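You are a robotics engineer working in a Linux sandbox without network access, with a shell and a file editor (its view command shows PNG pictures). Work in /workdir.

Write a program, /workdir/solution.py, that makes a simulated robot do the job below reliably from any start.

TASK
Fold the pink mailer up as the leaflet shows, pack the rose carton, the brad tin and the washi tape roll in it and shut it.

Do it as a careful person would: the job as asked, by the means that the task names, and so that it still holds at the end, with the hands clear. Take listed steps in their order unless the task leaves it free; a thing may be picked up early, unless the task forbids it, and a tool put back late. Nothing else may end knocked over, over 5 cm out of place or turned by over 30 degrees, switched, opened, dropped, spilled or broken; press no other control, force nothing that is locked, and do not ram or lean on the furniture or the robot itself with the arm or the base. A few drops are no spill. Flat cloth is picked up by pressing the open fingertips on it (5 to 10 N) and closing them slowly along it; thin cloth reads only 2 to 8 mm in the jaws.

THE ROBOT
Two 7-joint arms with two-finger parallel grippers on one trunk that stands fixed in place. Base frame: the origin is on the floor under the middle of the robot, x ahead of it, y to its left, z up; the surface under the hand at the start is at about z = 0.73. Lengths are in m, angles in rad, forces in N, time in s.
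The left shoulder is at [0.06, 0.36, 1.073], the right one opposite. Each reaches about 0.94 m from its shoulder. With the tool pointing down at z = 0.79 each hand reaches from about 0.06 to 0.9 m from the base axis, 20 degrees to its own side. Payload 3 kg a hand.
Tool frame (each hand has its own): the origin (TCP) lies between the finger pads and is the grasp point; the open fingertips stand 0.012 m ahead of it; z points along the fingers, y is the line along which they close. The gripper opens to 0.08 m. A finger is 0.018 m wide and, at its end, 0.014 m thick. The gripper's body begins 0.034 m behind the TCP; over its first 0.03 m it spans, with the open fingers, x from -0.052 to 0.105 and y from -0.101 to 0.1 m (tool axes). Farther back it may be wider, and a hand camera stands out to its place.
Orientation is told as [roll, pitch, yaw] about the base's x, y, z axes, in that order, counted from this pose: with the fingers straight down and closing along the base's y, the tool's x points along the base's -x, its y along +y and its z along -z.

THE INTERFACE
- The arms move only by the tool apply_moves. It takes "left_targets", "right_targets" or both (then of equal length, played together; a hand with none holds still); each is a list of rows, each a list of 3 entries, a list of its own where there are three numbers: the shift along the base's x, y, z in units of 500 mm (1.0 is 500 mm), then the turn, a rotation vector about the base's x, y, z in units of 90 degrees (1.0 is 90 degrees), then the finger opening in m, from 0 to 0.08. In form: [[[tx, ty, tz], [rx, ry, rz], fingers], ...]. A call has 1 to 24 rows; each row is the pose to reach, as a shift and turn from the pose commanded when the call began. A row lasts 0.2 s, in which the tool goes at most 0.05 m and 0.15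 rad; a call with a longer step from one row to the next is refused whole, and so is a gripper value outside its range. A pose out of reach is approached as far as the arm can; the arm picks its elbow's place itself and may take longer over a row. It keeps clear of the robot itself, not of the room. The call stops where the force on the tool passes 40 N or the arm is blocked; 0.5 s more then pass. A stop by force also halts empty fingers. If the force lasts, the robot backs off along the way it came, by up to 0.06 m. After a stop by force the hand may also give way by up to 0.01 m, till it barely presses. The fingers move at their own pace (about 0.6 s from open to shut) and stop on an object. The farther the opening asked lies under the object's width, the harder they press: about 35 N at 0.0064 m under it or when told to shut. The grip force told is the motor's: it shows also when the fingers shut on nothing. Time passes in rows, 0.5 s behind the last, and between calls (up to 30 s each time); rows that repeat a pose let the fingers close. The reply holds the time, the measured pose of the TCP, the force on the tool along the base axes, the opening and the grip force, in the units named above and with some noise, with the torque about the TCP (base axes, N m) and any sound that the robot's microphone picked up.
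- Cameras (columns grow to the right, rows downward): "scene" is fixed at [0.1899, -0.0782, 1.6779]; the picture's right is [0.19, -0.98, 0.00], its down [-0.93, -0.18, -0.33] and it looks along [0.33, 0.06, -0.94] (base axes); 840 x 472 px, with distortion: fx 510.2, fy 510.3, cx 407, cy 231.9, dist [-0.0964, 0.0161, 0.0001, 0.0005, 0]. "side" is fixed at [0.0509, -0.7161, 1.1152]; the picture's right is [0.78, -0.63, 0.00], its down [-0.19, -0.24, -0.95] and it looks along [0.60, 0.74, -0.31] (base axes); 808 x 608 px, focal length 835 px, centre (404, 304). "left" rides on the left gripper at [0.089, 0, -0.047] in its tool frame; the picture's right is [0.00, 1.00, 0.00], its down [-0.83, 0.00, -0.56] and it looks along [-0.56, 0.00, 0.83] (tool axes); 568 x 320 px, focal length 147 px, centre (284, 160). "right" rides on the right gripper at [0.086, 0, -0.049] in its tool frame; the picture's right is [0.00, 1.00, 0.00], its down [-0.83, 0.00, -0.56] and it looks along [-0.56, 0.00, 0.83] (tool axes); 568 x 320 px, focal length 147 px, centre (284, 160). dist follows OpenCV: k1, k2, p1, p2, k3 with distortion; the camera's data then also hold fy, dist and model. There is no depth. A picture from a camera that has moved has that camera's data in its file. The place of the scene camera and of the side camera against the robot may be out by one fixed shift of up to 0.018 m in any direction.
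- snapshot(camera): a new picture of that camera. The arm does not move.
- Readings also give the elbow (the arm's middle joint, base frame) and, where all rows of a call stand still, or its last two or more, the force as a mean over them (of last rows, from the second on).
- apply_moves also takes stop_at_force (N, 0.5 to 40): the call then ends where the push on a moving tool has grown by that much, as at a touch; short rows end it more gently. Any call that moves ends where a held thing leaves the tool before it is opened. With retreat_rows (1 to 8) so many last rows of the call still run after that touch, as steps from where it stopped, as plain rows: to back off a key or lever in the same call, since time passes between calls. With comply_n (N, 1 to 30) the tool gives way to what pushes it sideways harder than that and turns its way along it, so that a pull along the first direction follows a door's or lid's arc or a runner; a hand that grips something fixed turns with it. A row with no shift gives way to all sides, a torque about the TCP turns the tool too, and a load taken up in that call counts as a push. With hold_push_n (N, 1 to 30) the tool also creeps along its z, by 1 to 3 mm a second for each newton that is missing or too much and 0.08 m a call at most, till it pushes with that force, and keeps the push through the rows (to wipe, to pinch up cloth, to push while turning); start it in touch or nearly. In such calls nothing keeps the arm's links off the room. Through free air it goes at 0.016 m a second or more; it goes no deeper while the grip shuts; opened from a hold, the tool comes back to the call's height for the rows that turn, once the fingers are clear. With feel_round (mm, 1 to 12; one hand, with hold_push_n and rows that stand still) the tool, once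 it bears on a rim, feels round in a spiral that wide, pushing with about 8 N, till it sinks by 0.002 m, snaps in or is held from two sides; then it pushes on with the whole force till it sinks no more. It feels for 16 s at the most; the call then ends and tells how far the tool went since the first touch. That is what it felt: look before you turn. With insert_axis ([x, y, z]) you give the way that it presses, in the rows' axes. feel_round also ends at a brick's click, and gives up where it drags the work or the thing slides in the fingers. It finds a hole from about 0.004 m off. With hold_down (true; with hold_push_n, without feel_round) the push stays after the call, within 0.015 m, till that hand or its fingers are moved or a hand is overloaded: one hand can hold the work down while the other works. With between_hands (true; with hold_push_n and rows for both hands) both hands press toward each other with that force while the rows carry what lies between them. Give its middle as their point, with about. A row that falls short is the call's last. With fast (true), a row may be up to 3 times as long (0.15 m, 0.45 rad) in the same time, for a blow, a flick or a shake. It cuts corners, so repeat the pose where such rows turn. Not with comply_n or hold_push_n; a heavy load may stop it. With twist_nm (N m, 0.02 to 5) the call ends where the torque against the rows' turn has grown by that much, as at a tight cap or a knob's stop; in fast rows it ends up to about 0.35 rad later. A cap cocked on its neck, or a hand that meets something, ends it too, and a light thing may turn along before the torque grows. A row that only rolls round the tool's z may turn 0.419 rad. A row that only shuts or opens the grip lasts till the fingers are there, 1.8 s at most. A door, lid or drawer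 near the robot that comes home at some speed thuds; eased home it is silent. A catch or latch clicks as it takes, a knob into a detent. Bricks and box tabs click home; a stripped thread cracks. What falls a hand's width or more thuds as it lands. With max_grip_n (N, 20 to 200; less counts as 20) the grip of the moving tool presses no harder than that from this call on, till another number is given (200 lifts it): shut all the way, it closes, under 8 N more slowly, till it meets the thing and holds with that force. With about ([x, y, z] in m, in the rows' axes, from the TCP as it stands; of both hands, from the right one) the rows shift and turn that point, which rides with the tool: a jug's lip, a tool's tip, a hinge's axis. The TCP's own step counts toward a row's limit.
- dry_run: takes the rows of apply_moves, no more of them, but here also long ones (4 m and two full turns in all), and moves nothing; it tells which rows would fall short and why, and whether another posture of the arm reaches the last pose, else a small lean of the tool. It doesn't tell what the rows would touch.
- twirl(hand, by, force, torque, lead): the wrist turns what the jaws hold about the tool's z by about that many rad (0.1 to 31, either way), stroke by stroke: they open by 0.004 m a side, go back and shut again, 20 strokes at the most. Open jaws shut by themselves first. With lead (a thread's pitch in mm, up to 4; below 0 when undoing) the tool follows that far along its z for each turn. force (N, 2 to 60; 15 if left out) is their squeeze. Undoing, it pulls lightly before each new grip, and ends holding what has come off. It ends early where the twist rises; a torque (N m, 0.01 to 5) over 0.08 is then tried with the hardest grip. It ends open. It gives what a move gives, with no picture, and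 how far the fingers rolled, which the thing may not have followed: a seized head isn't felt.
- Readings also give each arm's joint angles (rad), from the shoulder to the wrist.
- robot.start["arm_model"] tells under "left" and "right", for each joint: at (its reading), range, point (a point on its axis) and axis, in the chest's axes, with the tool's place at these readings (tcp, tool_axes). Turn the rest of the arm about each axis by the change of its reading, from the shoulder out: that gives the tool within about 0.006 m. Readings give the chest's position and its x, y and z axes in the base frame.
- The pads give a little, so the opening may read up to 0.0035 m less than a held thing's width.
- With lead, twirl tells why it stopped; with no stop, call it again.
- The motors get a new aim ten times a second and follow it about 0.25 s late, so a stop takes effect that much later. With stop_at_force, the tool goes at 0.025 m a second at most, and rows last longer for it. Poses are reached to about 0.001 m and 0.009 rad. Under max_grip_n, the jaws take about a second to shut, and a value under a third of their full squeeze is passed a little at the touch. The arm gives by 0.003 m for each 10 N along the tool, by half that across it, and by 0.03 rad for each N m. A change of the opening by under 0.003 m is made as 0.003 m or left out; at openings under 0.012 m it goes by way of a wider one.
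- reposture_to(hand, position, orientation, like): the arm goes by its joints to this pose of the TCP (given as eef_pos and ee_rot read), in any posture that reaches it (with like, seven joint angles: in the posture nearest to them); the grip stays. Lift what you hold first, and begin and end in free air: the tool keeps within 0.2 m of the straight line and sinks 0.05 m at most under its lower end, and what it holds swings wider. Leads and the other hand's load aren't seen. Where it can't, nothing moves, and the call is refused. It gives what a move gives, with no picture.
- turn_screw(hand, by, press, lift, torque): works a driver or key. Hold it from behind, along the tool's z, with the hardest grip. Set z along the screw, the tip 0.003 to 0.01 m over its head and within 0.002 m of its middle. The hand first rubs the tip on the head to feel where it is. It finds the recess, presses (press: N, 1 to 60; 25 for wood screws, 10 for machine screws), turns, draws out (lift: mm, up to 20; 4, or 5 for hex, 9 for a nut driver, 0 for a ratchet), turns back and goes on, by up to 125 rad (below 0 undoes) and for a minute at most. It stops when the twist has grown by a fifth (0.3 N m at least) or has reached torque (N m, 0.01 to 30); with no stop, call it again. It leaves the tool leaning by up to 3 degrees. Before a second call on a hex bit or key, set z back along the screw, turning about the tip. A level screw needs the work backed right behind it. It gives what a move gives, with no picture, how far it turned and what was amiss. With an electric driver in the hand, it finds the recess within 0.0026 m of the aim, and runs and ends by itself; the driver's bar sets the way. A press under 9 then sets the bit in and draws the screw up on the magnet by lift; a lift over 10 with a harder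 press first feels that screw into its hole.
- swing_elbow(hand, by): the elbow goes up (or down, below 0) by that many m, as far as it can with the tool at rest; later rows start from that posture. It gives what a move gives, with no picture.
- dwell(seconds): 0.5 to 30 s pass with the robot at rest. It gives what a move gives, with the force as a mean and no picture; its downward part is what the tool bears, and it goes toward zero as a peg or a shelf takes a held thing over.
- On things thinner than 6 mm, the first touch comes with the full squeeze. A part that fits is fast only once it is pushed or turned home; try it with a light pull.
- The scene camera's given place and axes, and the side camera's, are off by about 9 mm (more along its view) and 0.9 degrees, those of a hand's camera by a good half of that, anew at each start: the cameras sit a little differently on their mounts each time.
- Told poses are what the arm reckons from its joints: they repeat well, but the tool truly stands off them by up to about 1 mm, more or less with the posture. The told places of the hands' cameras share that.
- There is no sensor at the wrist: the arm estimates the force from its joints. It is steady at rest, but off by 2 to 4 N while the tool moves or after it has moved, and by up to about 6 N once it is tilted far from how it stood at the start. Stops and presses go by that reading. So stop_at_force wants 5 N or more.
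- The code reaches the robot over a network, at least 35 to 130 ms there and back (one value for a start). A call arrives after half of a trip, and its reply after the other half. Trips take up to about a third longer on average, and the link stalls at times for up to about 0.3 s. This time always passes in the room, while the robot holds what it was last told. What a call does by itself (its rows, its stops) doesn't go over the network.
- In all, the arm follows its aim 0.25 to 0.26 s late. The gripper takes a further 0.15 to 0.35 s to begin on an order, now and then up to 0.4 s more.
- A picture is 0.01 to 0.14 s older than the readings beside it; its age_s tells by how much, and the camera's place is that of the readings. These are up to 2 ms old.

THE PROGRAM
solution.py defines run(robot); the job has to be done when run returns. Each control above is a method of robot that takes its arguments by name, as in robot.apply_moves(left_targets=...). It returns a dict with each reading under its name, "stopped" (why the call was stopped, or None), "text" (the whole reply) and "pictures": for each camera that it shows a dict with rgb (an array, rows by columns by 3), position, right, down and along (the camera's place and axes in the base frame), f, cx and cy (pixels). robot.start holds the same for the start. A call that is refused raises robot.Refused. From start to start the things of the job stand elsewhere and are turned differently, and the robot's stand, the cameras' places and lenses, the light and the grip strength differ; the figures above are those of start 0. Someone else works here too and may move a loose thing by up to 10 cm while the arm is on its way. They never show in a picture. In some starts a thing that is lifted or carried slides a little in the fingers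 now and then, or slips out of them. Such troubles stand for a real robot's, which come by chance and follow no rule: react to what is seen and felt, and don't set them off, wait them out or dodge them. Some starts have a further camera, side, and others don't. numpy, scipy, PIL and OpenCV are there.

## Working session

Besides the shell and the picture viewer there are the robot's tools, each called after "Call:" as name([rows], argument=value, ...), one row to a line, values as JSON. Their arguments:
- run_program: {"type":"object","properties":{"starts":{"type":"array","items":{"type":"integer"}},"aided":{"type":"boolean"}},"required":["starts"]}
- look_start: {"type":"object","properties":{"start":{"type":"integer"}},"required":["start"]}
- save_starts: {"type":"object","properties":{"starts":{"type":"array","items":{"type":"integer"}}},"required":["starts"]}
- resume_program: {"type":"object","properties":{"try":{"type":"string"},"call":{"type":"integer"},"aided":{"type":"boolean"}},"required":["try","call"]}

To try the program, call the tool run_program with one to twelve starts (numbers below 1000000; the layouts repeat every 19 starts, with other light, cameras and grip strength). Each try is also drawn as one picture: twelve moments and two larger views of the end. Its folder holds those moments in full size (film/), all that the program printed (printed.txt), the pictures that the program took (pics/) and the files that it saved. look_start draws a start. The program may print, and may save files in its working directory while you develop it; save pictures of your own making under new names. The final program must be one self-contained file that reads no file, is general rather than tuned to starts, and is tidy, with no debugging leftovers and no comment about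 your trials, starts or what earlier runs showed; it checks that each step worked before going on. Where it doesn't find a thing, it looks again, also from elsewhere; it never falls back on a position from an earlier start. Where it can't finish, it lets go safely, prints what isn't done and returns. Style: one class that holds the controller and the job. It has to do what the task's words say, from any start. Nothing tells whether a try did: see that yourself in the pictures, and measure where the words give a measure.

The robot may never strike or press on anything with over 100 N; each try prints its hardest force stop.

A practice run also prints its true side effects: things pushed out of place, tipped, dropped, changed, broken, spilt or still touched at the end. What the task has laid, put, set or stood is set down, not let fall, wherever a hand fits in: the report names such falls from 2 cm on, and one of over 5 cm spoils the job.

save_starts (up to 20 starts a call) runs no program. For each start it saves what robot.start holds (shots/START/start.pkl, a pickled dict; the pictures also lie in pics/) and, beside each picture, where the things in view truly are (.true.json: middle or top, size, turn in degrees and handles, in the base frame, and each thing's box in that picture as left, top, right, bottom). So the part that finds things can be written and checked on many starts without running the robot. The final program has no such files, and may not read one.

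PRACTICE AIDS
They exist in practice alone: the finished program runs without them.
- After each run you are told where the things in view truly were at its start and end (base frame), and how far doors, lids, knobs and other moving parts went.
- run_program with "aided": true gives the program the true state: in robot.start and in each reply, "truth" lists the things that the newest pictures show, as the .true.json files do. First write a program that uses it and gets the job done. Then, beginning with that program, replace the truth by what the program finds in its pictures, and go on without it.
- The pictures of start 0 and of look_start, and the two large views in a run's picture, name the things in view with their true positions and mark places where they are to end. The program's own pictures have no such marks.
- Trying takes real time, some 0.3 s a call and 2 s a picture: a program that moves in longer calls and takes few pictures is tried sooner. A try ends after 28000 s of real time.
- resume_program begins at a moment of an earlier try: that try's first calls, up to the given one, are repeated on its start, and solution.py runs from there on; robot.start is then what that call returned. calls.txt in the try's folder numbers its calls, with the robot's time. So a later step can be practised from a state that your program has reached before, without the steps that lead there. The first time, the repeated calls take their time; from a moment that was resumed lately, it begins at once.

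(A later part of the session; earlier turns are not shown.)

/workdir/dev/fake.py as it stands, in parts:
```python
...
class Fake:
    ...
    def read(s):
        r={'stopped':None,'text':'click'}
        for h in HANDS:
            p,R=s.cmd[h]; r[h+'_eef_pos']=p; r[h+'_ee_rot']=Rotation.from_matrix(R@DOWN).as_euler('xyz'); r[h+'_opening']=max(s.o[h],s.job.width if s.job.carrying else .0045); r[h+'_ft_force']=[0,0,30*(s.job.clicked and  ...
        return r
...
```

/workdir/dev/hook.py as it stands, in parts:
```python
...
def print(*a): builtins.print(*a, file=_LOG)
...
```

```bash
cd /workdir; sed -n 1210,1623p solution.py
```

```text
    def in_box(self, place):
        return (rz(-self.box[2]) @ (vec(*place[:2], 0) - vec(*self.box[:2], 0)))[:2]

    def inside(self, place):
        return bool(np.all(np.abs(self.in_box(place)) < (66, 42)))

    def packing_spot(self):
        """Well forward on the table, since the hands will reach far behind the lid."""
        return vec(*self.free_spot((465, -60), 70, 185, 225, 260, nearest=465), self.box[2] + wrap(-90 - self.box[2]))

    def set_out(self):
        """Whether the mailer stands free, and clear of the things that are still to be taken."""
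        return not self.holder and self.lies_at(self.packing_spot(), 35, 25, 12)

    def overlook(self, place, height, size):
        """Look for the things from nearly straight above a place."""
        eye = place[0], place[1] + .3 * height, height
        self.swing_to('left', touching(eye, rz(-90) @ DOWN, (89, 0, -47), 80), 35)
        self.spot_things(place, size)

    def find_thing(self, name):
        """Look for a thing on and beyond the board, in the mailer and all round it, unless it has been seen lately."""
        places = [] if self.board is None else [self.board, self.board + (0, 140)]
        places += [self.box[:2] + offset for offset in ((0, 0), (0, 190), (130, 300), (-90, 300), (0, 430), (-110, 60))]
        for place in places:
            if name not in self.things:
                self.overlook(place, 300, 400)
        if name not in self.things:
            raise RuntimeError(f'the {name} was not found')

    def choose_grip(self, name):
        """A frame at a thing, with its X along a line on which the fingers have room to close, and the width there."""
        def room(grip):
            reach = (rz(self.box[2] + grip[0]) @ vec(grip[1] / 2 + 16, 0, 0))[:2]
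            fingers = place[:2] - reach, place[:2] + reach
            others = [other[:2] for key, other in self.things.items() if key != name]
            return min(0, *[np.linalg.norm(finger - other) - 38 for finger in fingers for other in others],
                       *[(np.abs(self.in_box(finger)) - (102, 72)).max() for finger in fingers])

        place, (length, width) = self.things[name], THINGS[name]
        if length == width:
            grips = [(turn, width) for turn in (0, -45, 45, -80, -100)]
        else:
            grips = [(wrap(place[2] + turn - self.box[2] + 53, 180) - 53, size)
                     for turn, size in ((90, width), (0, length))]
        turn, size = grips[0] if self.inside(place) else max(grips, key=room)
        return vec(*place[:2], self.box[2] + turn), size

    def holding(self, name, place, floor, opening=0):
        """The pose in which the hand holds a thing that stands at this place and height."""
        offset, tilt = STOWING[name]['grip']
        return touching((place[0], place[1] + offset, floor + 11.5), rx(tilt) @ rz(90) @ DOWN, (0, 0, 12), opening)

    def pick_up(self, name):
        """Take a thing lightly by its upper half. Tells the pose in which it was taken, and the width that is held."""
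        def above(height, room=18):
            frame, size = self.choose_grip(name)
            return self.world(self.holding(name, (0, 0), self.things[name][3] + height, size + room), box=frame)

        within = self.inside(self.things[name])
        self.swing_to('left', above(90), 25)
        for _ in range(0 if within else 4):
            hover, expected = above(55), self.things.pop(name)
            self.move({'left': [hover]})
            self.spot_things(expected, 280)
            if name not in self.things or not self.set_out():
                raise RuntimeError(f'the {name} is no longer where it was')
            if np.linalg.norm(above(55)[0] - hover[0]) < 15:
                break
        near, grasp = (above(height, 8 if within else 18) for height in (50 if within else 16, 0))
        width = self.choose_grip(name)[1]
        del self.things[name]
        self.move({'left': [near]}, step=25)
        if self.lower('left', grasp) > 3:
            raise RuntimeError(f'the fingers did not get down beside the {name}')
        self.move({'left': jaws(grasp, 0, 0)}, max_grip_n=20)
        if abs(self.measured('left')[2] - width) > 6:
            raise RuntimeError(f'the jaws did not close on the {name}')
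        return jaws(grasp, 0)[0], width

    def lane(self, name, grasp):
        """Low poses from where a thing was taken to the box's left wall, which keep the hand off the open lid."""
        x, y = self.in_box(grasp[0])
        if x > -160 and y < 200:
            return [shifted(grasp, z=28)]
        outward = rz(self.box[2]) @ vec(min(-235 - x, 0), 0, 28)
        return [shifted(grasp, z=28), shifted(grasp, *outward)] + [
            self.world(self.holding(name, (side, STOWING[name]['over'][1]), 34)) for side in (-235, -150)]

    def set_down(self, name, grasp):
        """Carry the thing low to the box, lift it over the wall into the free part, and slide it to its place."""
        over, goal, expected = STOWING[name]['over'], STOWING[name]['goal'], self.box.copy()
        self.move({'left': self.lane(name, grasp)}, step=25)
        self.lift('left', 100 - self.aim['left'][0][2], step=25)
        self.go('left', [self.holding(name, over, 78)], step=25)
        self.look()
        if not self.lies_at(expected, 15, 15, 10):
            raise RuntimeError('the mailer has been moved')
        self.go('left', [self.holding(name, over, floor) for floor in (78, 32)], step=20)
        high = self.lower('left', self.world(self.holding(name, over, 5)))
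        if high > 9 or self.measured('left')[2] < 30:
            raise RuntimeError(f'the {name} did not get down into the box')
        slide = (over, 5.5), (goal, 5), (goal, 3.7)
        self.go('left', [self.holding(name, place, high + floor) for place, floor in slide], step=4)

    def aside(self, grasp):
        """A pose beside a grasp, across the line of the jaws and away from whatever stands nearest."""
        offset = min((grasp[0][:2] - other[:2] for other in (self.box, *self.things.values())), key=np.linalg.norm)
        across = np.cross(grasp[1][:, 1], vec(0, 0, 1))
        return shifted(grasp, *(25 * np.sign(across[:2] @ offset) * across))

    def release(self, opening):
        """Let go of a thing, draw the fingers up from it and shut them."""
        self.laden = False
        loose = jaws(self.aim['left'], opening)[0]
        self.move({'left': [loose] * 3 + [shifted(loose, z=85)]}, step=20)
        self.move({'left': jaws(self.aim['left'], 0, 0, 0)}, max_grip_n=200)

    def stow(self, name):
        """Put a thing into the box, or back where it was if it does not go in.

        A carton that only leaves room for a grip on its ends is just set aside, to be taken again by its sides."""
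        def put_by(way, pose):
            self.move({'left': way + [shifted(pose, z=12)]}, step=25)
            self.lower('left', shifted(pose, z=-BOARD))
            self.release(width + 8)

        grasp, width = self.pick_up(name)
        self.laden = True
        if width > THINGS[name][1]:
            put_by([shifted(grasp, z=12)], self.aside(grasp))
            return
        try:
            self.set_down(name, grasp)
        except RuntimeError:
            if self.measured('left')[2] > 30:
                way = [self.aim['left']] + self.lane(name, grasp)[::-1]
                put_by([shifted(pose, z=100 - pose[0][2]) for pose in way], grasp)
            raise
        self.release(width + 4)
        if name == 'rose carton':
            self.go('left', [self.holding(name, (22, 26), floor) for floor in (50, 3.5)], step=20)
            self.go('left', [self.holding(name, (-4.5, 26), 3.5)], step=5)
            self.go('left', [self.holding(name, (6, 26), floor) for floor in (3.5, 90)], step=30)

    def stowed(self, name):
        """Whether a thing was seen in the box, at its place or where no grip could bring it nearer."""
        if name not in self.things or not self.inside(self.things[name]):
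            return False
        place = self.in_box(self.things[name])
        return abs(place[0]) > 26 or name != 'rose carton' and np.linalg.norm(place - STOWING[name]['goal']) < 9

    def pack(self, name):
        """Put a thing into the box, and see that it is there."""
        self.find_thing(name)
        if self.set_out() and not self.stowed(name):
            self.stow(name)
            self.overlook(self.box, 230, 200)
            self.look()
        if self.stowed(name):
            self.packed.add(name)

    # ------------------------------------------------------------------ shutting

    @staticmethod
    def on_lid(angle, pose):
        """A pose given from the middle of the lid's crease, with y along the lid and z off its inner face."""
        axes, shift = panel_frames({'back': 90.5, 'lid': angle - .5})['lid']
        return axes @ (pose[0] + vec(0, 104.4, CARD / 2)) + shift, axes @ pose[1], pose[2]

    def fold_flaps(self):
        """Crease the tuck so that it stays springy, and squeeze both wings flat so that they stay square."""
        def by_wing(angle, opening=0):
            return vec(72, 0, 0) + ry(-angle) @ vec(31, 62, 0), ry(-angle) @ rz(-58) @ rx(90), opening

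        def by_tuck(angle, opening=0):
            return vec(20, 99.6, 0) + rx(angle) @ vec(0, 38, 0), rx(angle + 90), opening

        def over_wing(x, z, opening):
            return touching((x, 62, z), rz(-66) @ rx(90), (-8.7, opening / 2, 11.7), opening)

        def at_edge(angle, gap=0):
            return over_wing(73.5 + 42 * cos(angle) + gap, 42 * sin(angle) - 12, 46)

        def go(side, lid, poses, **options):
            self.go(SIDES[side], [self.on_lid(lid, pose) for pose in poses], side, **options)

        def together(paths, **options):
            self.move({SIDES[side]: [self.world(self.on_lid(*pair), side) for pair in path]
                       for side, path in paths.items()}, **options)

        def take_wing(side, lid):
            grip = self.on_lid(lid, by_wing(wings[side], 50))
            self.swing_to(SIDES[side], self.world(drawn_back(grip, 70), side), 25)
            self.go(SIDES[side], [grip], side, step=20)
            self.pinch(SIDES[side], grip, side)

        def crease_tuck(side):
            go(-side, -15, [by_wing(wings[-side])])
            self.swing_to(SIDES[side], self.world(self.on_lid(-15, drawn_back(by_tuck(0, 40), 60)), side))
            go(side, -15, [by_tuck(0, 40)], step=20)
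            self.pinch(SIDES[side], self.on_lid(-15, by_tuck(0, 40)), side)
            bends = [(interp(a, (0, 100), (-15, -47)), a) for a in sweep(0, 100, 8) + [84, 68, 52]]
            together({-side: [(lid, by_wing(wings[-side])) for lid, _ in bends],
                      side: [(lid, by_tuck(a)) for lid, a in bends]})
            self.folds['tuck'], clear = 48, drawn_back(by_tuck(52, 25), 40)
            go(side, bends[-1][0], jaws(by_tuck(52), 15, 25, 25) + [clear, shifted(clear, x=100)], step=25)

        def flatten_wing(side):
            name, first = f'{SIDES[side]} wing', 35 if wings[side] < 75 else 88
            if wings[side] < 75:
                bending = [by_wing(a) for a in sweep(wings[side], 75, 9) + [62, 49, 36]]
                leaving = jaws(by_wing(36), 15, 25, 25) + [drawn_back(by_wing(36, 25), 36), at_edge(35, 22)]
                go(side, -35, bending + leaving, step=20, turn_step=4.6)
                self.folds[name] = 35
            else:
                self.swing_to(SIDES[side], self.world(self.on_lid(-35, at_edge(first, 70)), side))
                go(side, -35, [at_edge(first, 22)], step=20)
            go(side, -35, [at_edge(first, 3)] + [at_edge(a) for a in [first] + sweep(first, 94, 7)], step=8)
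            squeeze = (62, 30, 40), (54, 26, 32), (46, 20, 24), (42, 14, 17), (42, 8, 10)
            go(side, -35, [over_wing(*place) for place in squeeze] + jaws(over_wing(42, 6.5, 8), 0, 0, 0), step=5)
            if self.measured(SIDES[side])[2] < 4.3 or self.measured(SIDES[-side])[2] < 1.5:
                raise RuntimeError(f'the {name} is not squeezed against the lid')
            self.folds[name] = 97

        wings = {side: self.folds[f'{hand} wing'] * (self.folds[f'{hand} wing'] > 12) for side, hand in SIDES.items()}
        keeper = -1 if wings[-1] < 75 else 1
        take_wing(keeper, max(self.folds['lid'], -40))
        if self.folds['tuck'] < 20:
            crease_tuck(-keeper)
        go(keeper, -35, [by_wing(wings[keeper])])
        if wings[-keeper] < 75:
            take_wing(-keeper, -35)
        flatten_wing(-keeper)
        flatten_wing(keeper)
        away = [(-35, over_wing(42, opening - 3, opening)) for opening in (20, 30, 42, 56)]
        away += [(-35, over_wing(100, 53, 56)), (-35, over_wing(160, 53, 56))]
        together(dict.fromkeys(SIDES, away), step=14)
        self.folds['lid'] = -35
        self.stand_back(*HANDS)
        self.look('lid', 'tuck', *WINGS)

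    @staticmethod
    def on_wall(height, x=79):
        """The pose in which both fingertips lie on top of a side wall, clear of the wing that passes inside it."""
        return touching((x, -17, height), ry(78) @ DOWN, (-8.7, 0, 11.7), 38)

    def pin_box(self, post):
        """Send the right hand to its post, and let the left one hold the box down."""
        self.swing_to('right', self.world(post))
        self.swing_to('left', self.world(self.on_wall(110, 140), -1), 40)
        self.look()
        self.pin_down('left', self.on_wall(56), 15, -1)

    def unpin_box(self):
        self.go('left', [self.on_wall(58)], -1, step=4)
        self.go('left', [self.on_wall(62, 110)], -1, step=10)
        self.go('left', [self.on_wall(130, 160)], -1)

    def reopen_lid(self):
        """Push a half shut lid back by the end of its tuck, since the tuck only bends against the lid's spring."""
        def by_end(lid, gap=0):
            out, up = chain_end(LID_CHAIN[1:], (90 - lid, -self.folds['tuck']), 0, 18)
            return touching((35, 51.5 - out - gap, LID_CHAIN[0] + up), rz(-90) @ DOWN, (9, 0, 12), 0)

        first = self.folds['lid']
        self.pin_box(shifted(by_end(first, 20), z=80))
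        self.go('right', [by_end(first, 20)] + [by_end(lid) for lid in [first] + sweep(first, -30, 5)], step=20)
        self.go('right', [by_end(-15), by_end(0, 20), shifted(by_end(0, 20), z=50)], step=20)
        self.unpin_box()
        self.folds['lid'] = -5
        self.stand_back(*HANDS)
        self.look('lid', 'tuck', *WINGS)

    def make_room_for_tuck(self):
        """Draw the roll back if the work on the lid has made it creep to the front wall."""
        name, self.things = 'washi tape roll', {}
        self.overlook(self.box, 300, 200)
        if name in self.things and self.in_box(self.things[name])[1] < -22:
            width = self.pick_up(name)[1]
            self.go('left', [self.holding(name, STOWING[name]['goal'], 4.5)], step=4)
            self.release(width + 4)
        self.stand_back('left')

    def shut_lid(self):
        """With the box pinned, swing the lid over, pinch the tuck in behind the front wall and press the lid home."""
        def shoving(lid, along=0, gap=0, x=-45):
            axes = rx(90 + interp(lid, (-32, 0, 46), (-8, -38, -86)))
            point = x, along + interp(lid, (-32, 0), (94, 84)), -1.5 - gap
            return self.on_lid(lid, touching(point, axes, (0, 14, 12), 0))

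        def astride(lid, opening, slant, along=68):
            return self.on_lid(lid, touching((-45, along, -1.5), rx(90 + slant), (0, -opening / 2, 12), opening))

        def wedging(lid, tuck):
            span = vec(31.6 + 29 * cos(tuck) + 1.5 * sin(tuck), 29 * sin(tuck) - 1.5 * cos(tuck) + 1.5)
            return astride(lid, np.hypot(*span), -np.degrees(np.arctan2(*span)))

        def tuck_in(lid):
            self.pin_box(shifted(shoving(lid, 8, 10, 120), z=60))
            self.go('right', [shoving(lid, 8, 10, 105), shoving(lid, 8, 10), shoving(lid, 0, 8)], step=30)
            self.go('right', [shoving(angle) for angle in [lid] + sweep(lid, 46, 5.3)])
            self.go('right', [astride(46, 0, -92, 70), astride(46, 30, -94, 69), astride(46, 58, -92),
                              astride(46, 60, -82), wedging(46, 36)])
            self.go('right', [wedging(interp(a, (38, 114), (46, 54)), a) for a in [38] + sweep(38, 114, 5)])
            self.go('right', [wedging(a, interp(a, (65, 70), (114, 108))) for a in sweep(54, 70, 1.8)])
            self.go('right', [astride(71, 44, -44), astride(72, 50, -56), astride(74, 50, -72), astride(75, 50, -84)])
            self.unpin_box()
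            self.go('right', [astride(76, 48, -96), astride(78, 30, -98), astride(80, 12, -96)])

        if self.folds['lid'] < -25:
            self.make_room_for_tuck()
        if self.folds['lid'] < 60:
            tuck_in(min(self.folds['lid'], -35))
        else:
            self.swing_to('right', self.world(shifted(astride(60, 12, -96), z=60)))
            self.go('right', [astride(angle, 12, -96) for angle in sweep(52, 80, 4)])
        unloaded = self.force('right')[2]
        self.go('right', [astride(84, 12, -93), shifted(astride(90, 12, -90), z=4)])
        self.press_down('right', unloaded + 15, 20, step=2)
        self.lid_home = self.measured('right')[0][2] - self.world(astride(90, 12, -90))[0][2] < 2.5
        self.let_up('right')
        self.folds.update({'lid': 90, 'tuck': 89})
        self.stand_back(*HANDS)
        self.look('lid', 'tuck', *WINGS)

    # ------------------------------------------------------------------ the job

    def let_go(self):
        """Take the load off both hands, open them and draw them away from the mailer."""
        if self.pressing:
            self.relax(self.pressing)
        self.holder, self.pressing, self.laden = None, None, False
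        for hand in sorted(HANDS, key=lambda hand: hand == self.anchor):
            pose = drawn_back(self.measured(hand), 3)[:2] + (min(self.measured(hand)[2] + 36, 80),)
            with suppress(RuntimeError):
                self.move({hand: jaws(pose, self.aim[hand][2])}, leeway=100)
                self.move({hand: [pose] * 4 + [drawn_back(pose, 50)]}, step=10, leeway=100, max_grip_n=200)

    def recover(self):
        """Let go, and measure the mailer afresh, from other places if need be."""
        self.let_go()
        self.things = {}
        creased = {name for name, angle in self.folds.items() if abs(angle) > 3} | {'front', 'back', 'lid'}
        for turn in (0, 50, -50):
            with suppress(RuntimeError):
                self.stand_back(*HANDS)
                if turn:
                    self.move({hand: [self.vantage(hand, (480, self.box[1]), 150, 270, turn)] for hand in HANDS})
                self.look(*(name for name in self.folds if name in creased and not self.fixed(name)), stray=32)
                for side, name in SIDES.items():
                    if self.folds[f'{name} outer'] > 78:
                        self.note_latch(side)
                self.stand_back(*HANDS)
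                return
        raise RuntimeError('the mailer is no longer found')

    def steps(self):
        """The job in its order: whether each step is seen to be done, its purpose, and the call that does it."""
        def bent(least, *names):
            return all(self.folds[name] > least for name in names)

        ears = {side: (f'{name} front ear', f'{name} back ear') for side, name in SIDES.items()}
        side_up = {side: bent(30, f'{name} outer') for side, name in SIDES.items()}
        walls_up = any(bent(30, ear) for ear in ears[-1] + ears[1])
        yield bent(25, 'front') or self.lies_at(self.blank_spot('front'), 15, 10, 7), 'turn the blank', self.turn_blank
        yield walls_up or bent(60, 'front'), 'raise the front wall', self.raise_front
        yield walls_up or bent(60, 'back'), 'raise the back wall', self.raise_back
        for side in (1, -1):
            done = side_up[side] or side in self.swept and bent(55, *ears[side])
            yield done, f'fold the {SIDES[side]} ears in', self.fold_ears, side
        for side in (-1, 1):
            yield side_up[side], f'raise the {SIDES[side]} wall', self.raise_side, side
        for side in (1, -1):
            yield side in self.locked, f'roll the {SIDES[side]} wall in', self.roll_side_in, side
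        closing = any(bent(20, name) for name in ('lid', *WINGS))
        yield closing or self.set_out(), 'set the box out', self.put_back, self.packing_spot(), -1
        for name in THINGS:
            yield name in self.packed, f'pack the {name}', self.pack, name
        yield bent(60, 'lid') or not bent(15, 'lid'), 'open the lid again', self.reopen_lid
        yield bent(60, 'lid') or bent(80, *WINGS), 'fold the flaps', self.fold_flaps
        yield self.lid_home and bent(76, 'lid'), 'shut the lid', self.shut_lid

    def next_step(self):
        return next((step for done, *step in self.steps() if not done), None)

    def work(self):
        """Do the first step that is not done, till none is left."""
        tries = Counter()
        for what, step, *arguments in iter(self.next_step, None):
            tries[what] += 1
            if tries[what] > ATTEMPTS:
                raise RuntimeError(f'could not {what}')
            try:
                step(*arguments)
            except RuntimeError as trouble:
                print(f'While trying to {what}: {trouble}')
                self.recover()
        if min(self.folds[name] for name in WINGS) < 30:
            raise RuntimeError('a wing of the lid has stayed outside the box')

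    def run(self):
        try:
            self.find_blank()
            self.work()
        except RuntimeError as trouble:
            print(f'Not done: {trouble}')
            self.let_go()
        else:
            print('The mailer is folded, packed and shut.')


def run(robot):
    MailerPacker(robot).run()
```

```bash
cd /workdir; python3 - <<'E'
import ast,re,collections
s=open('solution.py').read(); t=ast.parse(s)
names=collections.Counter(re.findall(r'[A-Za-z_]\w*',s))
for n in ast.walk(t):
    if isinstance(n,(ast.FunctionDef,ast.ClassDef)) and names[n.name]<2: print('unused',n.name)
for n in t.body:
    if isinstance(n,ast.Assign):
        for x in ast.walk(n.targets[0]):
            if isinstance(x,ast.Name) and names[x.id]<2: print('unused const',x.id)
# unused locals/args
for f in ast.walk(t):
    if isinstance(f,ast.FunctionDef):
        st={x.id for x in ast.walk(f) if isinstance(x,ast.Name) and isinstance(x.ctx,ast.Store)}|{a.arg for a in f.args.args}
        ld={x.id for x in ast.walk(f) if isinstance(x,ast.Name) and isinstance(x.ctx,ast.Load)}
        u=st-ld-{'_','self'}
        if u: print(f.name,u)
attrs=collections.Counter(re.findall(r'self\.(\w+)',s)); print([a for a,c in attrs.items() if c<2 and 'def '+a not in s])
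E
grep -n -i 'truth\|debug\|trial\b\|open(' solution.py; python3 -m pyflakes solution.py 2>&1 | head -3
```

```text
unused __init__
[]
507:                    trial = score(self.box, {**self.folds, name: angle})
508:                    if trial > best:
509:                        best, self.folds[name] = trial, angle
python3.13: No module named pyflakes
```

Call:
run_program(starts=[172,173,174,175,176,177,178,179,180,181,182,183], aided=false)

```text
start 172: the program ran to its end; ended at 843 s after 572 calls; force stops 0; side effects: none; picture: runs/079_start172/film.png
truly, at the start (base frame, m): pink mailer middle [0.561, -0.198, 0.731], turned -61.0 degrees; rose carton middle [0.611, 0.267, 0.746], turned 56.0 degrees; pink mailer inside top [0.564, -0.196, 0.733], turned -61.0 degrees; brad tin middle [0.68, 0.209, 0.746], turned 50.0 degrees; washi tape roll middle [0.748, 0.151, 0.746], turned 50.0 degrees; pink mailer right back ear middle [0.677, -0.251, 0.731], turned to 0.0 degrees (shut 90.0, open 0.0); pink mailer right outer wall middle [0.614, -0.295, 0.731], turned to -0.0 degrees (shut 90.0, open 0.0); pink mailer back wall middle [0.629, -0.161, 0.731], turned to -0.0 degrees (shut 90.0, open 0.0); pink mailer right wall top middle [0.628, -0.321, 0.731], turned to -0.0 degrees (shut 90.0, open 0.0); pink mailer right lid wing middle [0.741, -0.204, 0.731], turned to 0.0 degrees (shut 90.0, open 0.0); pink mailer right inner wall middle [0.642, -0.347, 0.731], turned to -0.0 degrees (shut 90.0, open 0.0); pink mailer lid middle [0.696, -0.124, 0.731], turned to -0.0 degrees (shut 90.0, open 0.0); pink mailer right front ear middle [0.543, -0.325, 0.731], turned to -0.0 degrees (shut 90.0, open 0.0); pink mailer front wall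 middle [0.493, -0.236, 0.731], turned to 0.0 degrees (shut 90.0, open 0.0); small project board middle [0.68, 0.209, 0.733], turned 50.0 degrees; pink mailer left back ear middle [0.579, -0.072, 0.731], turned to 0.0 degrees (shut 90.0, open 0.0)
truly, at the end (base frame, m): pink mailer middle [0.499, -0.087, 0.732], turned -92.0 degrees; rose carton middle [0.518, -0.049, 0.744], turned 179.0 degrees; pink mailer inside top [0.503, -0.087, 0.733], turned -92.0 degrees; brad tin middle [0.523, -0.111, 0.743], turned 44.0 degrees; washi tape roll middle [0.482, -0.09, 0.743], turned 44.0 degrees; pink mailer right wall top middle [0.496, -0.167, 0.785], turned to 90.1 degrees (shut 90.0, open 0.0); pink mailer left wall top middle [0.501, -0.007, 0.784], turned to 94.9 degrees (shut 90.0, open 0.0); pink mailer left outer wall middle [0.501, -0.003, 0.758], turned to 89.5 degrees (shut 90.0, open 0.0); pink mailer right outer wall middle [0.496, -0.17, 0.758], turned to 89.5 degrees (shut 90.0, open 0.0); pink mailer left lid wing middle [0.502, -0.016, 0.764], turned to 93.5 degrees (shut 90.0, open 0.0); pink mailer right inner wall middle [0.497, -0.163, 0.759], turned to 89.1 degrees (shut 90.0, open 0.0); pink mailer right lid wing middle [0.498, -0.155, 0.764], turned to 103.3 degrees (shut 90.0, open 0.0); pink mailer left front ear middle [0.472, -0.006, 0.757], turned to 89.4 degrees (shut 90.0, open 0.0); pink mailer left inner wall middle [0.501, -0.011, 0.758], turned to 84.3 degrees (shut 90.0, open 0.0); pink mailer right front ear middle [0.467, -0.166, 0.757], turned to 89.4 degrees (shut 90.0, open 0.0); pink mailer right back ear middle [0.525, -0.168, 0.756], turned to 89.4 degrees (shut 90.0, open 0.0)
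truly, parts that move: pink mailer right back ear turns from 90 (shut) to 0 (open) degrees: 0 at the start, -10.7 to 113.5 on the way, 89.4 at the end; pink mailer right outer wall turns from 90 (shut) to 0 (open) degrees: -0 at the start, -0.5 to 90.6 on the way, 89.5 at the end; pink mailer back wall turns from 90 (shut) to 0 (open) degrees: -0 at the start, -0.1 to 148.8 on the way, 90.5 at the end; pink mailer right wall top turns from 90 (shut) to 0 (open) degrees: -0 at the start, -0 to 98.3 on the way, 90.1 at the end; pink mailer right lid wing turns from 90 (shut) to 0 (open) degrees: 0 at the start, -0.1 to 172 on the way, 103.3 at the end; pink mailer right inner wall turns from 90 (shut) to 0 (open) degrees: -0 at the start, -0 to 107.3 on the way, 89.1 at the end; pink mailer lid turns from 90 (shut) to 0 (open) degrees: -0 at the start, -64.5 to 91.5 on the way, 91.5 at the end; pink mailer right front ear turns from 90 (shut) to 0 (open) degrees: -0 at the start, -23.5 to 115.9 on the way, 89.4 at the end
While trying to pack the washi tape roll: stopped in row 4 (left hand): the held thing left the tool; the commanded pose is now the measured one
The mailer is folded, packed and shut.

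start 173: the program ran to its end; ended at 929 s after 609 calls; force stops 1, the hardest at 50 N; side effects: none; picture: runs/079_start173/film.png
truly, at the start (base frame, m): pink mailer middle [0.393, -0.012, 0.731], turned -97.0 degrees; rose carton middle [0.567, 0.254, 0.746], turned -95.0 degrees; pink mailer inside top [0.397, -0.012, 0.733], turned -97.0 degrees; brad tin middle [0.479, 0.271, 0.746], turned -101.0 degrees; washi tape roll middle [0.39, 0.288, 0.746], turned -101.0 degrees; small project board middle [0.479, 0.271, 0.733], turned -101.0 degrees; pink mailer back wall middle [0.47, -0.021, 0.731], turned to -0.0 degrees (shut 90.0, open 0.0); pink mailer lid middle [0.546, -0.031, 0.731], turned to -0.0 degrees (shut 90.0, open 0.0); pink mailer right back ear middle [0.456, -0.123, 0.731], turned to 0.0 degrees (shut 90.0, open 0.0); pink mailer right lid wing middle [0.535, -0.121, 0.731], turned to 0.0 degrees (shut 90.0, open 0.0); pink mailer right outer wall middle [0.379, -0.121, 0.731], turned to -0.0 degrees (shut 90.0, open 0.0); pink mailer left back ear middle [0.481, 0.08, 0.731], turned to 0.0 degrees (shut 90.0, open 0.0); pink mailer left lid wing middle [0.558, 0.059, 0.731], turned to 0.0 degrees (shut 90.0, open 0.0); pink mailer tuck flap middle [0.618, -0.04, 0.731], turned to -0.0 degrees (shut 90.0, open 0.0); pink mailer right wall top middle [0.375, -0.15, 0.731], turned to -0.0 degrees (shut 90.0, open 0.0); pink mailer left outer wall middle [0.406, 0.098, 0.731], turned to -0.0 degrees (shut 90.0, open 0.0)
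truly, at the end (base frame, m): pink mailer middle [0.468, -0.054, 0.731], turned -93.0 degrees; rose carton middle [0.491, -0.017, 0.743], turned -2.0 degrees; pink mailer inside top [0.472, -0.054, 0.733], turned -93.0 degrees; brad tin middle [0.494, -0.079, 0.743], turned -105.0 degrees; washi tape roll middle [0.453, -0.059, 0.743], turned -105.0 degrees; pink mailer left wall top middle [0.472, 0.026, 0.784], turned to 94.8 degrees (shut 90.0, open 0.0); pink mailer right wall top middle [0.463, -0.134, 0.785], turned to 90.3 degrees (shut 90.0, open 0.0); pink mailer left outer wall middle [0.473, 0.029, 0.758], turned to 89.5 degrees (shut 90.0, open 0.0); pink mailer right outer wall middle [0.463, -0.137, 0.758], turned to 89.5 degrees (shut 90.0, open 0.0); pink mailer left lid wing middle [0.473, 0.017, 0.763], turned to 92.2 degrees (shut 90.0, open 0.0); pink mailer left front ear middle [0.443, 0.028, 0.757], turned to 89.4 degrees (shut 90.0, open 0.0); pink mailer left inner wall middle [0.472, 0.022, 0.758], turned to 84.4 degrees (shut 90.0, open 0.0); pink mailer right inner wall middle [0.464, -0.13, 0.759], turned to 88.9 degrees (shut 90.0, open 0.0); pink mailer right lid wing middle [0.465, -0.121, 0.764], turned to 103.3 degrees (shut 90.0, open 0.0); pink mailer right back ear middle [0.492, -0.136, 0.756], turned to 89.4 degrees (shut 90.0, open 0.0); pink mailer right front ear middle [0.434, -0.132, 0.757], turned to 89.4 degrees (shut 90.0, open 0.0)
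truly, parts that move: pink mailer back wall turns from 90 (shut) to 0 (open) degrees: -0 at the start, -0 to 150.2 on the way, 91.2 at the end; pink mailer lid turns from 90 (shut) to 0 (open) degrees: -0 at the start, -66 to 108 on the way, 91.5 at the end; pink mailer right back ear turns from 90 (shut) to 0 (open) degrees: 0 at the start, -15 to 113.9 on the way, 89.4 at the end; pink mailer right lid wing turns from 90 (shut) to 0 (open) degrees: 0 at the start, -0.3 to 172 on the way, 103.3 at the end; pink mailer right outer wall turns from 90 (shut) to 0 (open) degrees: -0 at the start, -0.1 to 90.6 on the way, 89.5 at the end; pink mailer left back ear turns from 90 (shut) to 0 (open) degrees: 0 at the start, -30.1 to 116.1 on the way, 89.4 at the end; pink mailer left lid wing turns from 90 (shut) to 0 (open) degrees: 0 at the start, -0.7 to 172 on the way, 92.2 at the end; pink mailer tuck flap turns from 90 (shut) to 0 (open) degrees: -0 at the start, -0 to 109 on the way, 88 at the end
While trying to turn the blank: stopped in row 13 (left hand): the force on the tool passed its limit at 50 N (the readings are from after the stop); the commanded pose is now the measured one
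While trying to raise the back wall: the jaws did not close on the card
The mailer is folded, packed and shut.

start 174: the program ran to its end; ended at 820 s after 539 calls; force stops 0; side effects: none; picture: runs/079_start174/film.png
truly, at the start (base frame, m): pink mailer middle [0.376, -0.173, 0.731], turned -69.0 degrees; rose carton middle [0.463, 0.204, 0.746], turned 60.0 degrees; pink mailer inside top [0.379, -0.171, 0.733], turned -69.0 degrees; brad tin middle [0.536, 0.151, 0.746], turned 54.0 degrees; washi tape roll middle [0.608, 0.097, 0.746], turned 54.0 degrees; small project board middle [0.536, 0.151, 0.733], turned 54.0 degrees; pink mailer right back ear middle [0.484, -0.241, 0.731], turned to 0.0 degrees (shut 90.0, open 0.0); pink mailer right outer wall middle [0.415, -0.275, 0.731], turned to -0.0 degrees (shut 90.0, open 0.0); pink mailer right wall top middle [0.425, -0.303, 0.731], turned to -0.0 degrees (shut 90.0, open 0.0); pink mailer right inner wall middle [0.436, -0.33, 0.731], turned to -0.0 degrees (shut 90.0, open 0.0); pink mailer right lid wing middle [0.553, -0.203, 0.731], turned to 0.0 degrees (shut 90.0, open 0.0); pink mailer back wall middle [0.449, -0.145, 0.731], turned to -0.0 degrees (shut 90.0, open 0.0); pink mailer right front ear middle [0.34, -0.295, 0.731], turned to -0.0 degrees (shut 90.0, open 0.0); pink mailer lid middle [0.52, -0.118, 0.731], turned to -0.0 degrees (shut 90.0, open 0.0); pink mailer front wall middle [0.303, -0.2, 0.731], turned to 0.0 degrees (shut 90.0, open 0.0); pink mailer tuck flap middle [0.588, -0.092, 0.731], turned to -0.0 degrees (shut 90.0, open 0.0)
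truly, at the end (base frame, m): pink mailer middle [0.471, -0.196, 0.732], turned -91.0 degrees; rose carton middle [0.491, -0.159, 0.744], turned -180.0 degrees; pink mailer inside top [0.475, -0.196, 0.733], turned -91.0 degrees; brad tin middle [0.494, -0.222, 0.743], turned 51.0 degrees; washi tape roll middle [0.455, -0.201, 0.743], turned 51.0 degrees; pink mailer left wall top middle [0.472, -0.116, 0.784], turned to 94.9 degrees (shut 90.0, open 0.0); pink mailer right wall top middle [0.47, -0.277, 0.785], turned to 90.4 degrees (shut 90.0, open 0.0); pink mailer left outer wall middle [0.472, -0.113, 0.758], turned to 89.5 degrees (shut 90.0, open 0.0); pink mailer right outer wall middle [0.47, -0.28, 0.758], turned to 89.5 degrees (shut 90.0, open 0.0); pink mailer left lid wing middle [0.473, -0.125, 0.764], turned to 93.1 degrees (shut 90.0, open 0.0); pink mailer left inner wall middle [0.472, -0.12, 0.758], turned to 84.3 degrees (shut 90.0, open 0.0); pink mailer left front ear middle [0.443, -0.116, 0.757], turned to 89.4 degrees (shut 90.0, open 0.0); pink mailer right inner wall middle [0.47, -0.273, 0.759], turned to 88.8 degrees (shut 90.0, open 0.0); pink mailer right lid wing middle [0.471, -0.264, 0.764], turned to 103.3 degrees (shut 90.0, open 0.0); pink mailer right front ear middle [0.44, -0.276, 0.757], turned to 89.4 degrees (shut 90.0, open 0.0); pink mailer left back ear middle [0.501, -0.117, 0.756], turned to 89.4 degrees (shut 90.0, open 0.0)
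truly, parts that move: pink mailer right back ear turns from 90 (shut) to 0 (open) degrees: 0 at the start, -11.9 to 115.4 on the way, 89.4 at the end; pink mailer right outer wall turns from 90 (shut) to 0 (open) degrees: -0 at the start, -0.1 to 90.7 on the way, 89.5 at the end; pink mailer right wall top turns from 90 (shut) to 0 (open) degrees: -0 at the start, -0 to 98.9 on the way, 90.4 at the end; pink mailer right inner wall turns from 90 (shut) to 0 (open) degrees: -0 at the start, -0 to 107.2 on the way, 88.8 at the end; pink mailer right lid wing turns from 90 (shut) to 0 (open) degrees: 0 at the start, -0.5 to 172 on the way, 103.3 at the end; pink mailer back wall turns from 90 (shut) to 0 (open) degrees: -0 at the start, -0 to 149.1 on the way, 90.6 at the end; pink mailer right front ear turns from 90 (shut) to 0 (open) degrees: -0 at the start, -25.1 to 114.5 on the way, 89.4 at the end; pink mailer lid turns from 90 (shut) to 0 (open) degrees: -0 at the start, -65.1 to 91.5 on the way, 91.5 at the end
The mailer is folded, packed and shut.

start 175: the program ran to its end; ended at 811 s after 528 calls; force stops 0; side effects: none; picture: runs/079_start175/film.png
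truly, at the start (base frame, m): pink mailer middle [0.571, -0.228, 0.731], turned 133.0 degrees; rose carton middle [0.667, 0.041, 0.746], turned 173.0 degrees; pink mailer inside top [0.569, -0.231, 0.733], turned 133.0 degrees; brad tin middle [0.687, 0.129, 0.746], turned 167.0 degrees; washi tape roll middle [0.706, 0.217, 0.746], turned 167.0 degrees; small project board middle [0.687, 0.129, 0.733], turned 167.0 degrees; pink mailer lid middle [0.459, -0.334, 0.731], turned to -0.0 degrees (shut 90.0, open 0.0); pink mailer back wall middle [0.515, -0.282, 0.731], turned to -0.0 degrees (shut 90.0, open 0.0); pink mailer left lid wing middle [0.521, -0.401, 0.731], turned to 0.0 degrees (shut 90.0, open 0.0); pink mailer left back ear middle [0.586, -0.355, 0.731], turned to 0.0 degrees (shut 90.0, open 0.0); pink mailer tuck flap middle [0.406, -0.384, 0.731], turned to -0.0 degrees (shut 90.0, open 0.0); pink mailer right lid wing middle [0.396, -0.269, 0.731], turned to 0.0 degrees (shut 90.0, open 0.0); pink mailer right back ear middle [0.446, -0.207, 0.731], turned to 0.0 degrees (shut 90.0, open 0.0); pink mailer left outer wall middle [0.647, -0.308, 0.731], turned to -0.0 degrees (shut 90.0, open 0.0); pink mailer left wall top middle [0.667, -0.33, 0.731], turned to -0.0 degrees (shut 90.0, open 0.0); pink mailer left inner wall middle [0.687, -0.351, 0.731], turned to -0.0 degrees (shut 90.0, open 0.0)
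truly, at the end (base frame, m): pink mailer middle [0.482, -0.222, 0.732], turned -93.0 degrees; rose carton middle [0.506, -0.187, 0.744], turned 178.0 degrees; pink mailer inside top [0.486, -0.222, 0.733], turned -93.0 degrees; brad tin middle [0.505, -0.249, 0.743], turned 164.0 degrees; washi tape roll middle [0.467, -0.227, 0.743], turned 163.0 degrees; pink mailer left wall top middle [0.486, -0.142, 0.784], turned to 94.9 degrees (shut 90.0, open 0.0); pink mailer right wall top middle [0.478, -0.302, 0.785], turned to 90.3 degrees (shut 90.0, open 0.0); pink mailer left outer wall middle [0.486, -0.139, 0.758], turned to 89.5 degrees (shut 90.0, open 0.0); pink mailer left lid wing middle [0.486, -0.152, 0.764], turned to 94.3 degrees (shut 90.0, open 0.0); pink mailer right outer wall middle [0.478, -0.305, 0.758], turned to 89.5 degrees (shut 90.0, open 0.0); pink mailer left front ear middle [0.456, -0.141, 0.757], turned to 89.4 degrees (shut 90.0, open 0.0); pink mailer left inner wall middle [0.486, -0.146, 0.758], turned to 84.3 degrees (shut 90.0, open 0.0); pink mailer right inner wall middle [0.478, -0.298, 0.759], turned to 88.9 degrees (shut 90.0, open 0.0); pink mailer right lid wing middle [0.479, -0.29, 0.764], turned to 103.3 degrees (shut 90.0, open 0.0); pink mailer right back ear middle [0.507, -0.304, 0.756], turned to 89.4 degrees (shut 90.0, open 0.0); pink mailer left back ear middle [0.515, -0.143, 0.756], turned to 89.4 degrees (shut 90.0, open 0.0)
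truly, parts that move: pink mailer lid turns from 90 (shut) to 0 (open) degrees: -0 at the start, -66.4 to 91.5 on the way, 91.5 at the end; pink mailer back wall turns from 90 (shut) to 0 (open) degrees: -0 at the start, -0 to 149.8 on the way, 90.6 at the end; pink mailer left lid wing turns from 90 (shut) to 0 (open) degrees: 0 at the start, -1.8 to 172 on the way, 94.3 at the end; pink mailer left back ear turns from 90 (shut) to 0 (open) degrees: 0 at the start, -28.6 to 116.8 on the way, 89.4 at the end; pink mailer tuck flap turns from 90 (shut) to 0 (open) degrees: -0 at the start, -0 to 106.8 on the way, 88 at the end; pink mailer right lid wing turns from 90 (shut) to 0 (open) degrees: 0 at the start, -0.1 to 172 on the way, 103.3 at the end; pink mailer right back ear turns from 90 (shut) to 0 (open) degrees: 0 at the start, -12.4 to 112.6 on the way, 89.4 at the end; pink mailer left outer wall turns from 90 (shut) to 0 (open) degrees: -0 at the start, -0 to 90.5 on the way, 89.5 at the end
The mailer is folded, packed and shut.

start 176: the program ran to its end; ended at 911 s after 617 calls; force stops 0; side effects: none; picture: runs/079_start176/film.png
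truly, at the start (base frame, m): pink mailer middle [0.463, -0.127, 0.731], turned -36.0 degrees; rose carton middle [0.62, 0.23, 0.746], turned -84.0 degrees; pink mailer inside top [0.465, -0.124, 0.733], turned -36.0 degrees; brad tin middle [0.53, 0.23, 0.746], turned -90.0 degrees; washi tape roll middle [0.44, 0.231, 0.746], turned -90.0 degrees; small project board middle [0.53, 0.23, 0.733], turned -90.0 degrees; pink mailer right outer wall middle [0.552, -0.192, 0.731], turned to -0.0 degrees (shut 90.0, open 0.0); pink mailer back wall middle [0.509, -0.064, 0.731], turned to -0.0 degrees (shut 90.0, open 0.0); pink mailer front wall middle [0.417, -0.19, 0.731], turned to 0.0 degrees (shut 90.0, open 0.0); pink mailer right wall top middle [0.576, -0.21, 0.731], turned to -0.0 degrees (shut 90.0, open 0.0); pink mailer right back ear middle [0.591, -0.126, 0.731], turned to 0.0 degrees (shut 90.0, open 0.0); pink mailer right front ear middle [0.5, -0.249, 0.731], turned to -0.0 degrees (shut 90.0, open 0.0); pink mailer right inner wall middle [0.599, -0.227, 0.731], turned to -0.0 degrees (shut 90.0, open 0.0); pink mailer left outer wall middle [0.374, -0.062, 0.731], turned to -0.0 degrees (shut 90.0, open 0.0); pink mailer lid middle [0.554, -0.002, 0.731], turned to -0.0 degrees (shut 90.0, open 0.0); pink mailer right lid wing middle [0.628, -0.056, 0.731], turned to 0.0 degrees (shut 90.0, open 0.0)
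truly, at the end (base frame, m): pink mailer middle [0.47, -0.06, 0.731], turned -91.0 degrees; rose carton middle [0.488, -0.024, 0.743], turned -1.0 degrees; pink mailer inside top [0.474, -0.061, 0.733], turned -91.0 degrees; brad tin middle [0.494, -0.085, 0.743], turned -94.0 degrees; washi tape roll middle [0.454, -0.066, 0.743], turned -93.0 degrees; pink mailer left wall top middle [0.471, 0.02, 0.784], turned to 94.8 degrees (shut 90.0, open 0.0); pink mailer right wall top middle [0.468, -0.141, 0.785], turned to 89.8 degrees (shut 90.0, open 0.0); pink mailer left outer wall middle [0.471, 0.023, 0.758], turned to 89.5 degrees (shut 90.0, open 0.0); pink mailer left lid wing middle [0.472, 0.011, 0.763], turned to 91.4 degrees (shut 90.0, open 0.0); pink mailer right outer wall middle [0.468, -0.144, 0.758], turned to 89.5 degrees (shut 90.0, open 0.0); pink mailer left inner wall middle [0.471, 0.016, 0.758], turned to 84.4 degrees (shut 90.0, open 0.0); pink mailer left front ear middle [0.442, 0.02, 0.757], turned to 89.4 degrees (shut 90.0, open 0.0); pink mailer right inner wall middle [0.468, -0.137, 0.759], turned to 89.5 degrees (shut 90.0, open 0.0); pink mailer right lid wing middle [0.469, -0.128, 0.764], turned to 103.3 degrees (shut 90.0, open 0.0); pink mailer left back ear middle [0.5, 0.019, 0.756], turned to 89.4 degrees (shut 90.0, open 0.0); pink mailer right front ear middle [0.438, -0.14, 0.757], turned to 89.4 degrees (shut 90.0, open 0.0)
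truly, parts that move: pink mailer right outer wall turns from 90 (shut) to 0 (open) degrees: -0 at the start, -0 to 90.6 on the way, 89.5 at the end; pink mailer back wall turns from 90 (shut) to 0 (open) degrees: -0 at the start, -0 to 150 on the way, 91.2 at the end; pink mailer front wall turns from 90 (shut) to 0 (open) degrees: 0 at the start, -0.1 to 146.6 on the way, 89.2 at the end; pink mailer right wall top turns from 90 (shut) to 0 (open) degrees: -0 at the start, -0 to 98.3 on the way, 89.8 at the end; pink mailer right back ear turns from 90 (shut) to 0 (open) degrees: 0 at the start, -16.7 to 114.7 on the way, 89.4 at the end; pink mailer right front ear turns from 90 (shut) to 0 (open) degrees: -0 at the start, -26.5 to 115.7 on the way, 89.4 at the end; pink mailer right inner wall turns from 90 (shut) to 0 (open) degrees: -0 at the start, -0 to 106.3 on the way, 89.5 at the end; pink mailer left outer wall turns from 90 (shut) to 0 (open) degrees: -0 at the start, -0 to 90.5 on the way, 89.5 at the end
While trying to raise the back wall: the lid did not stay up
While trying to raise the back wall: an arm fell short of its aim
The mailer is folded, packed and shut.

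start 177: the program ran to its end; ended at 964 s after 669 calls; force stops 1, the hardest at 40 N; side effects: none; picture: runs/079_start177/film.png
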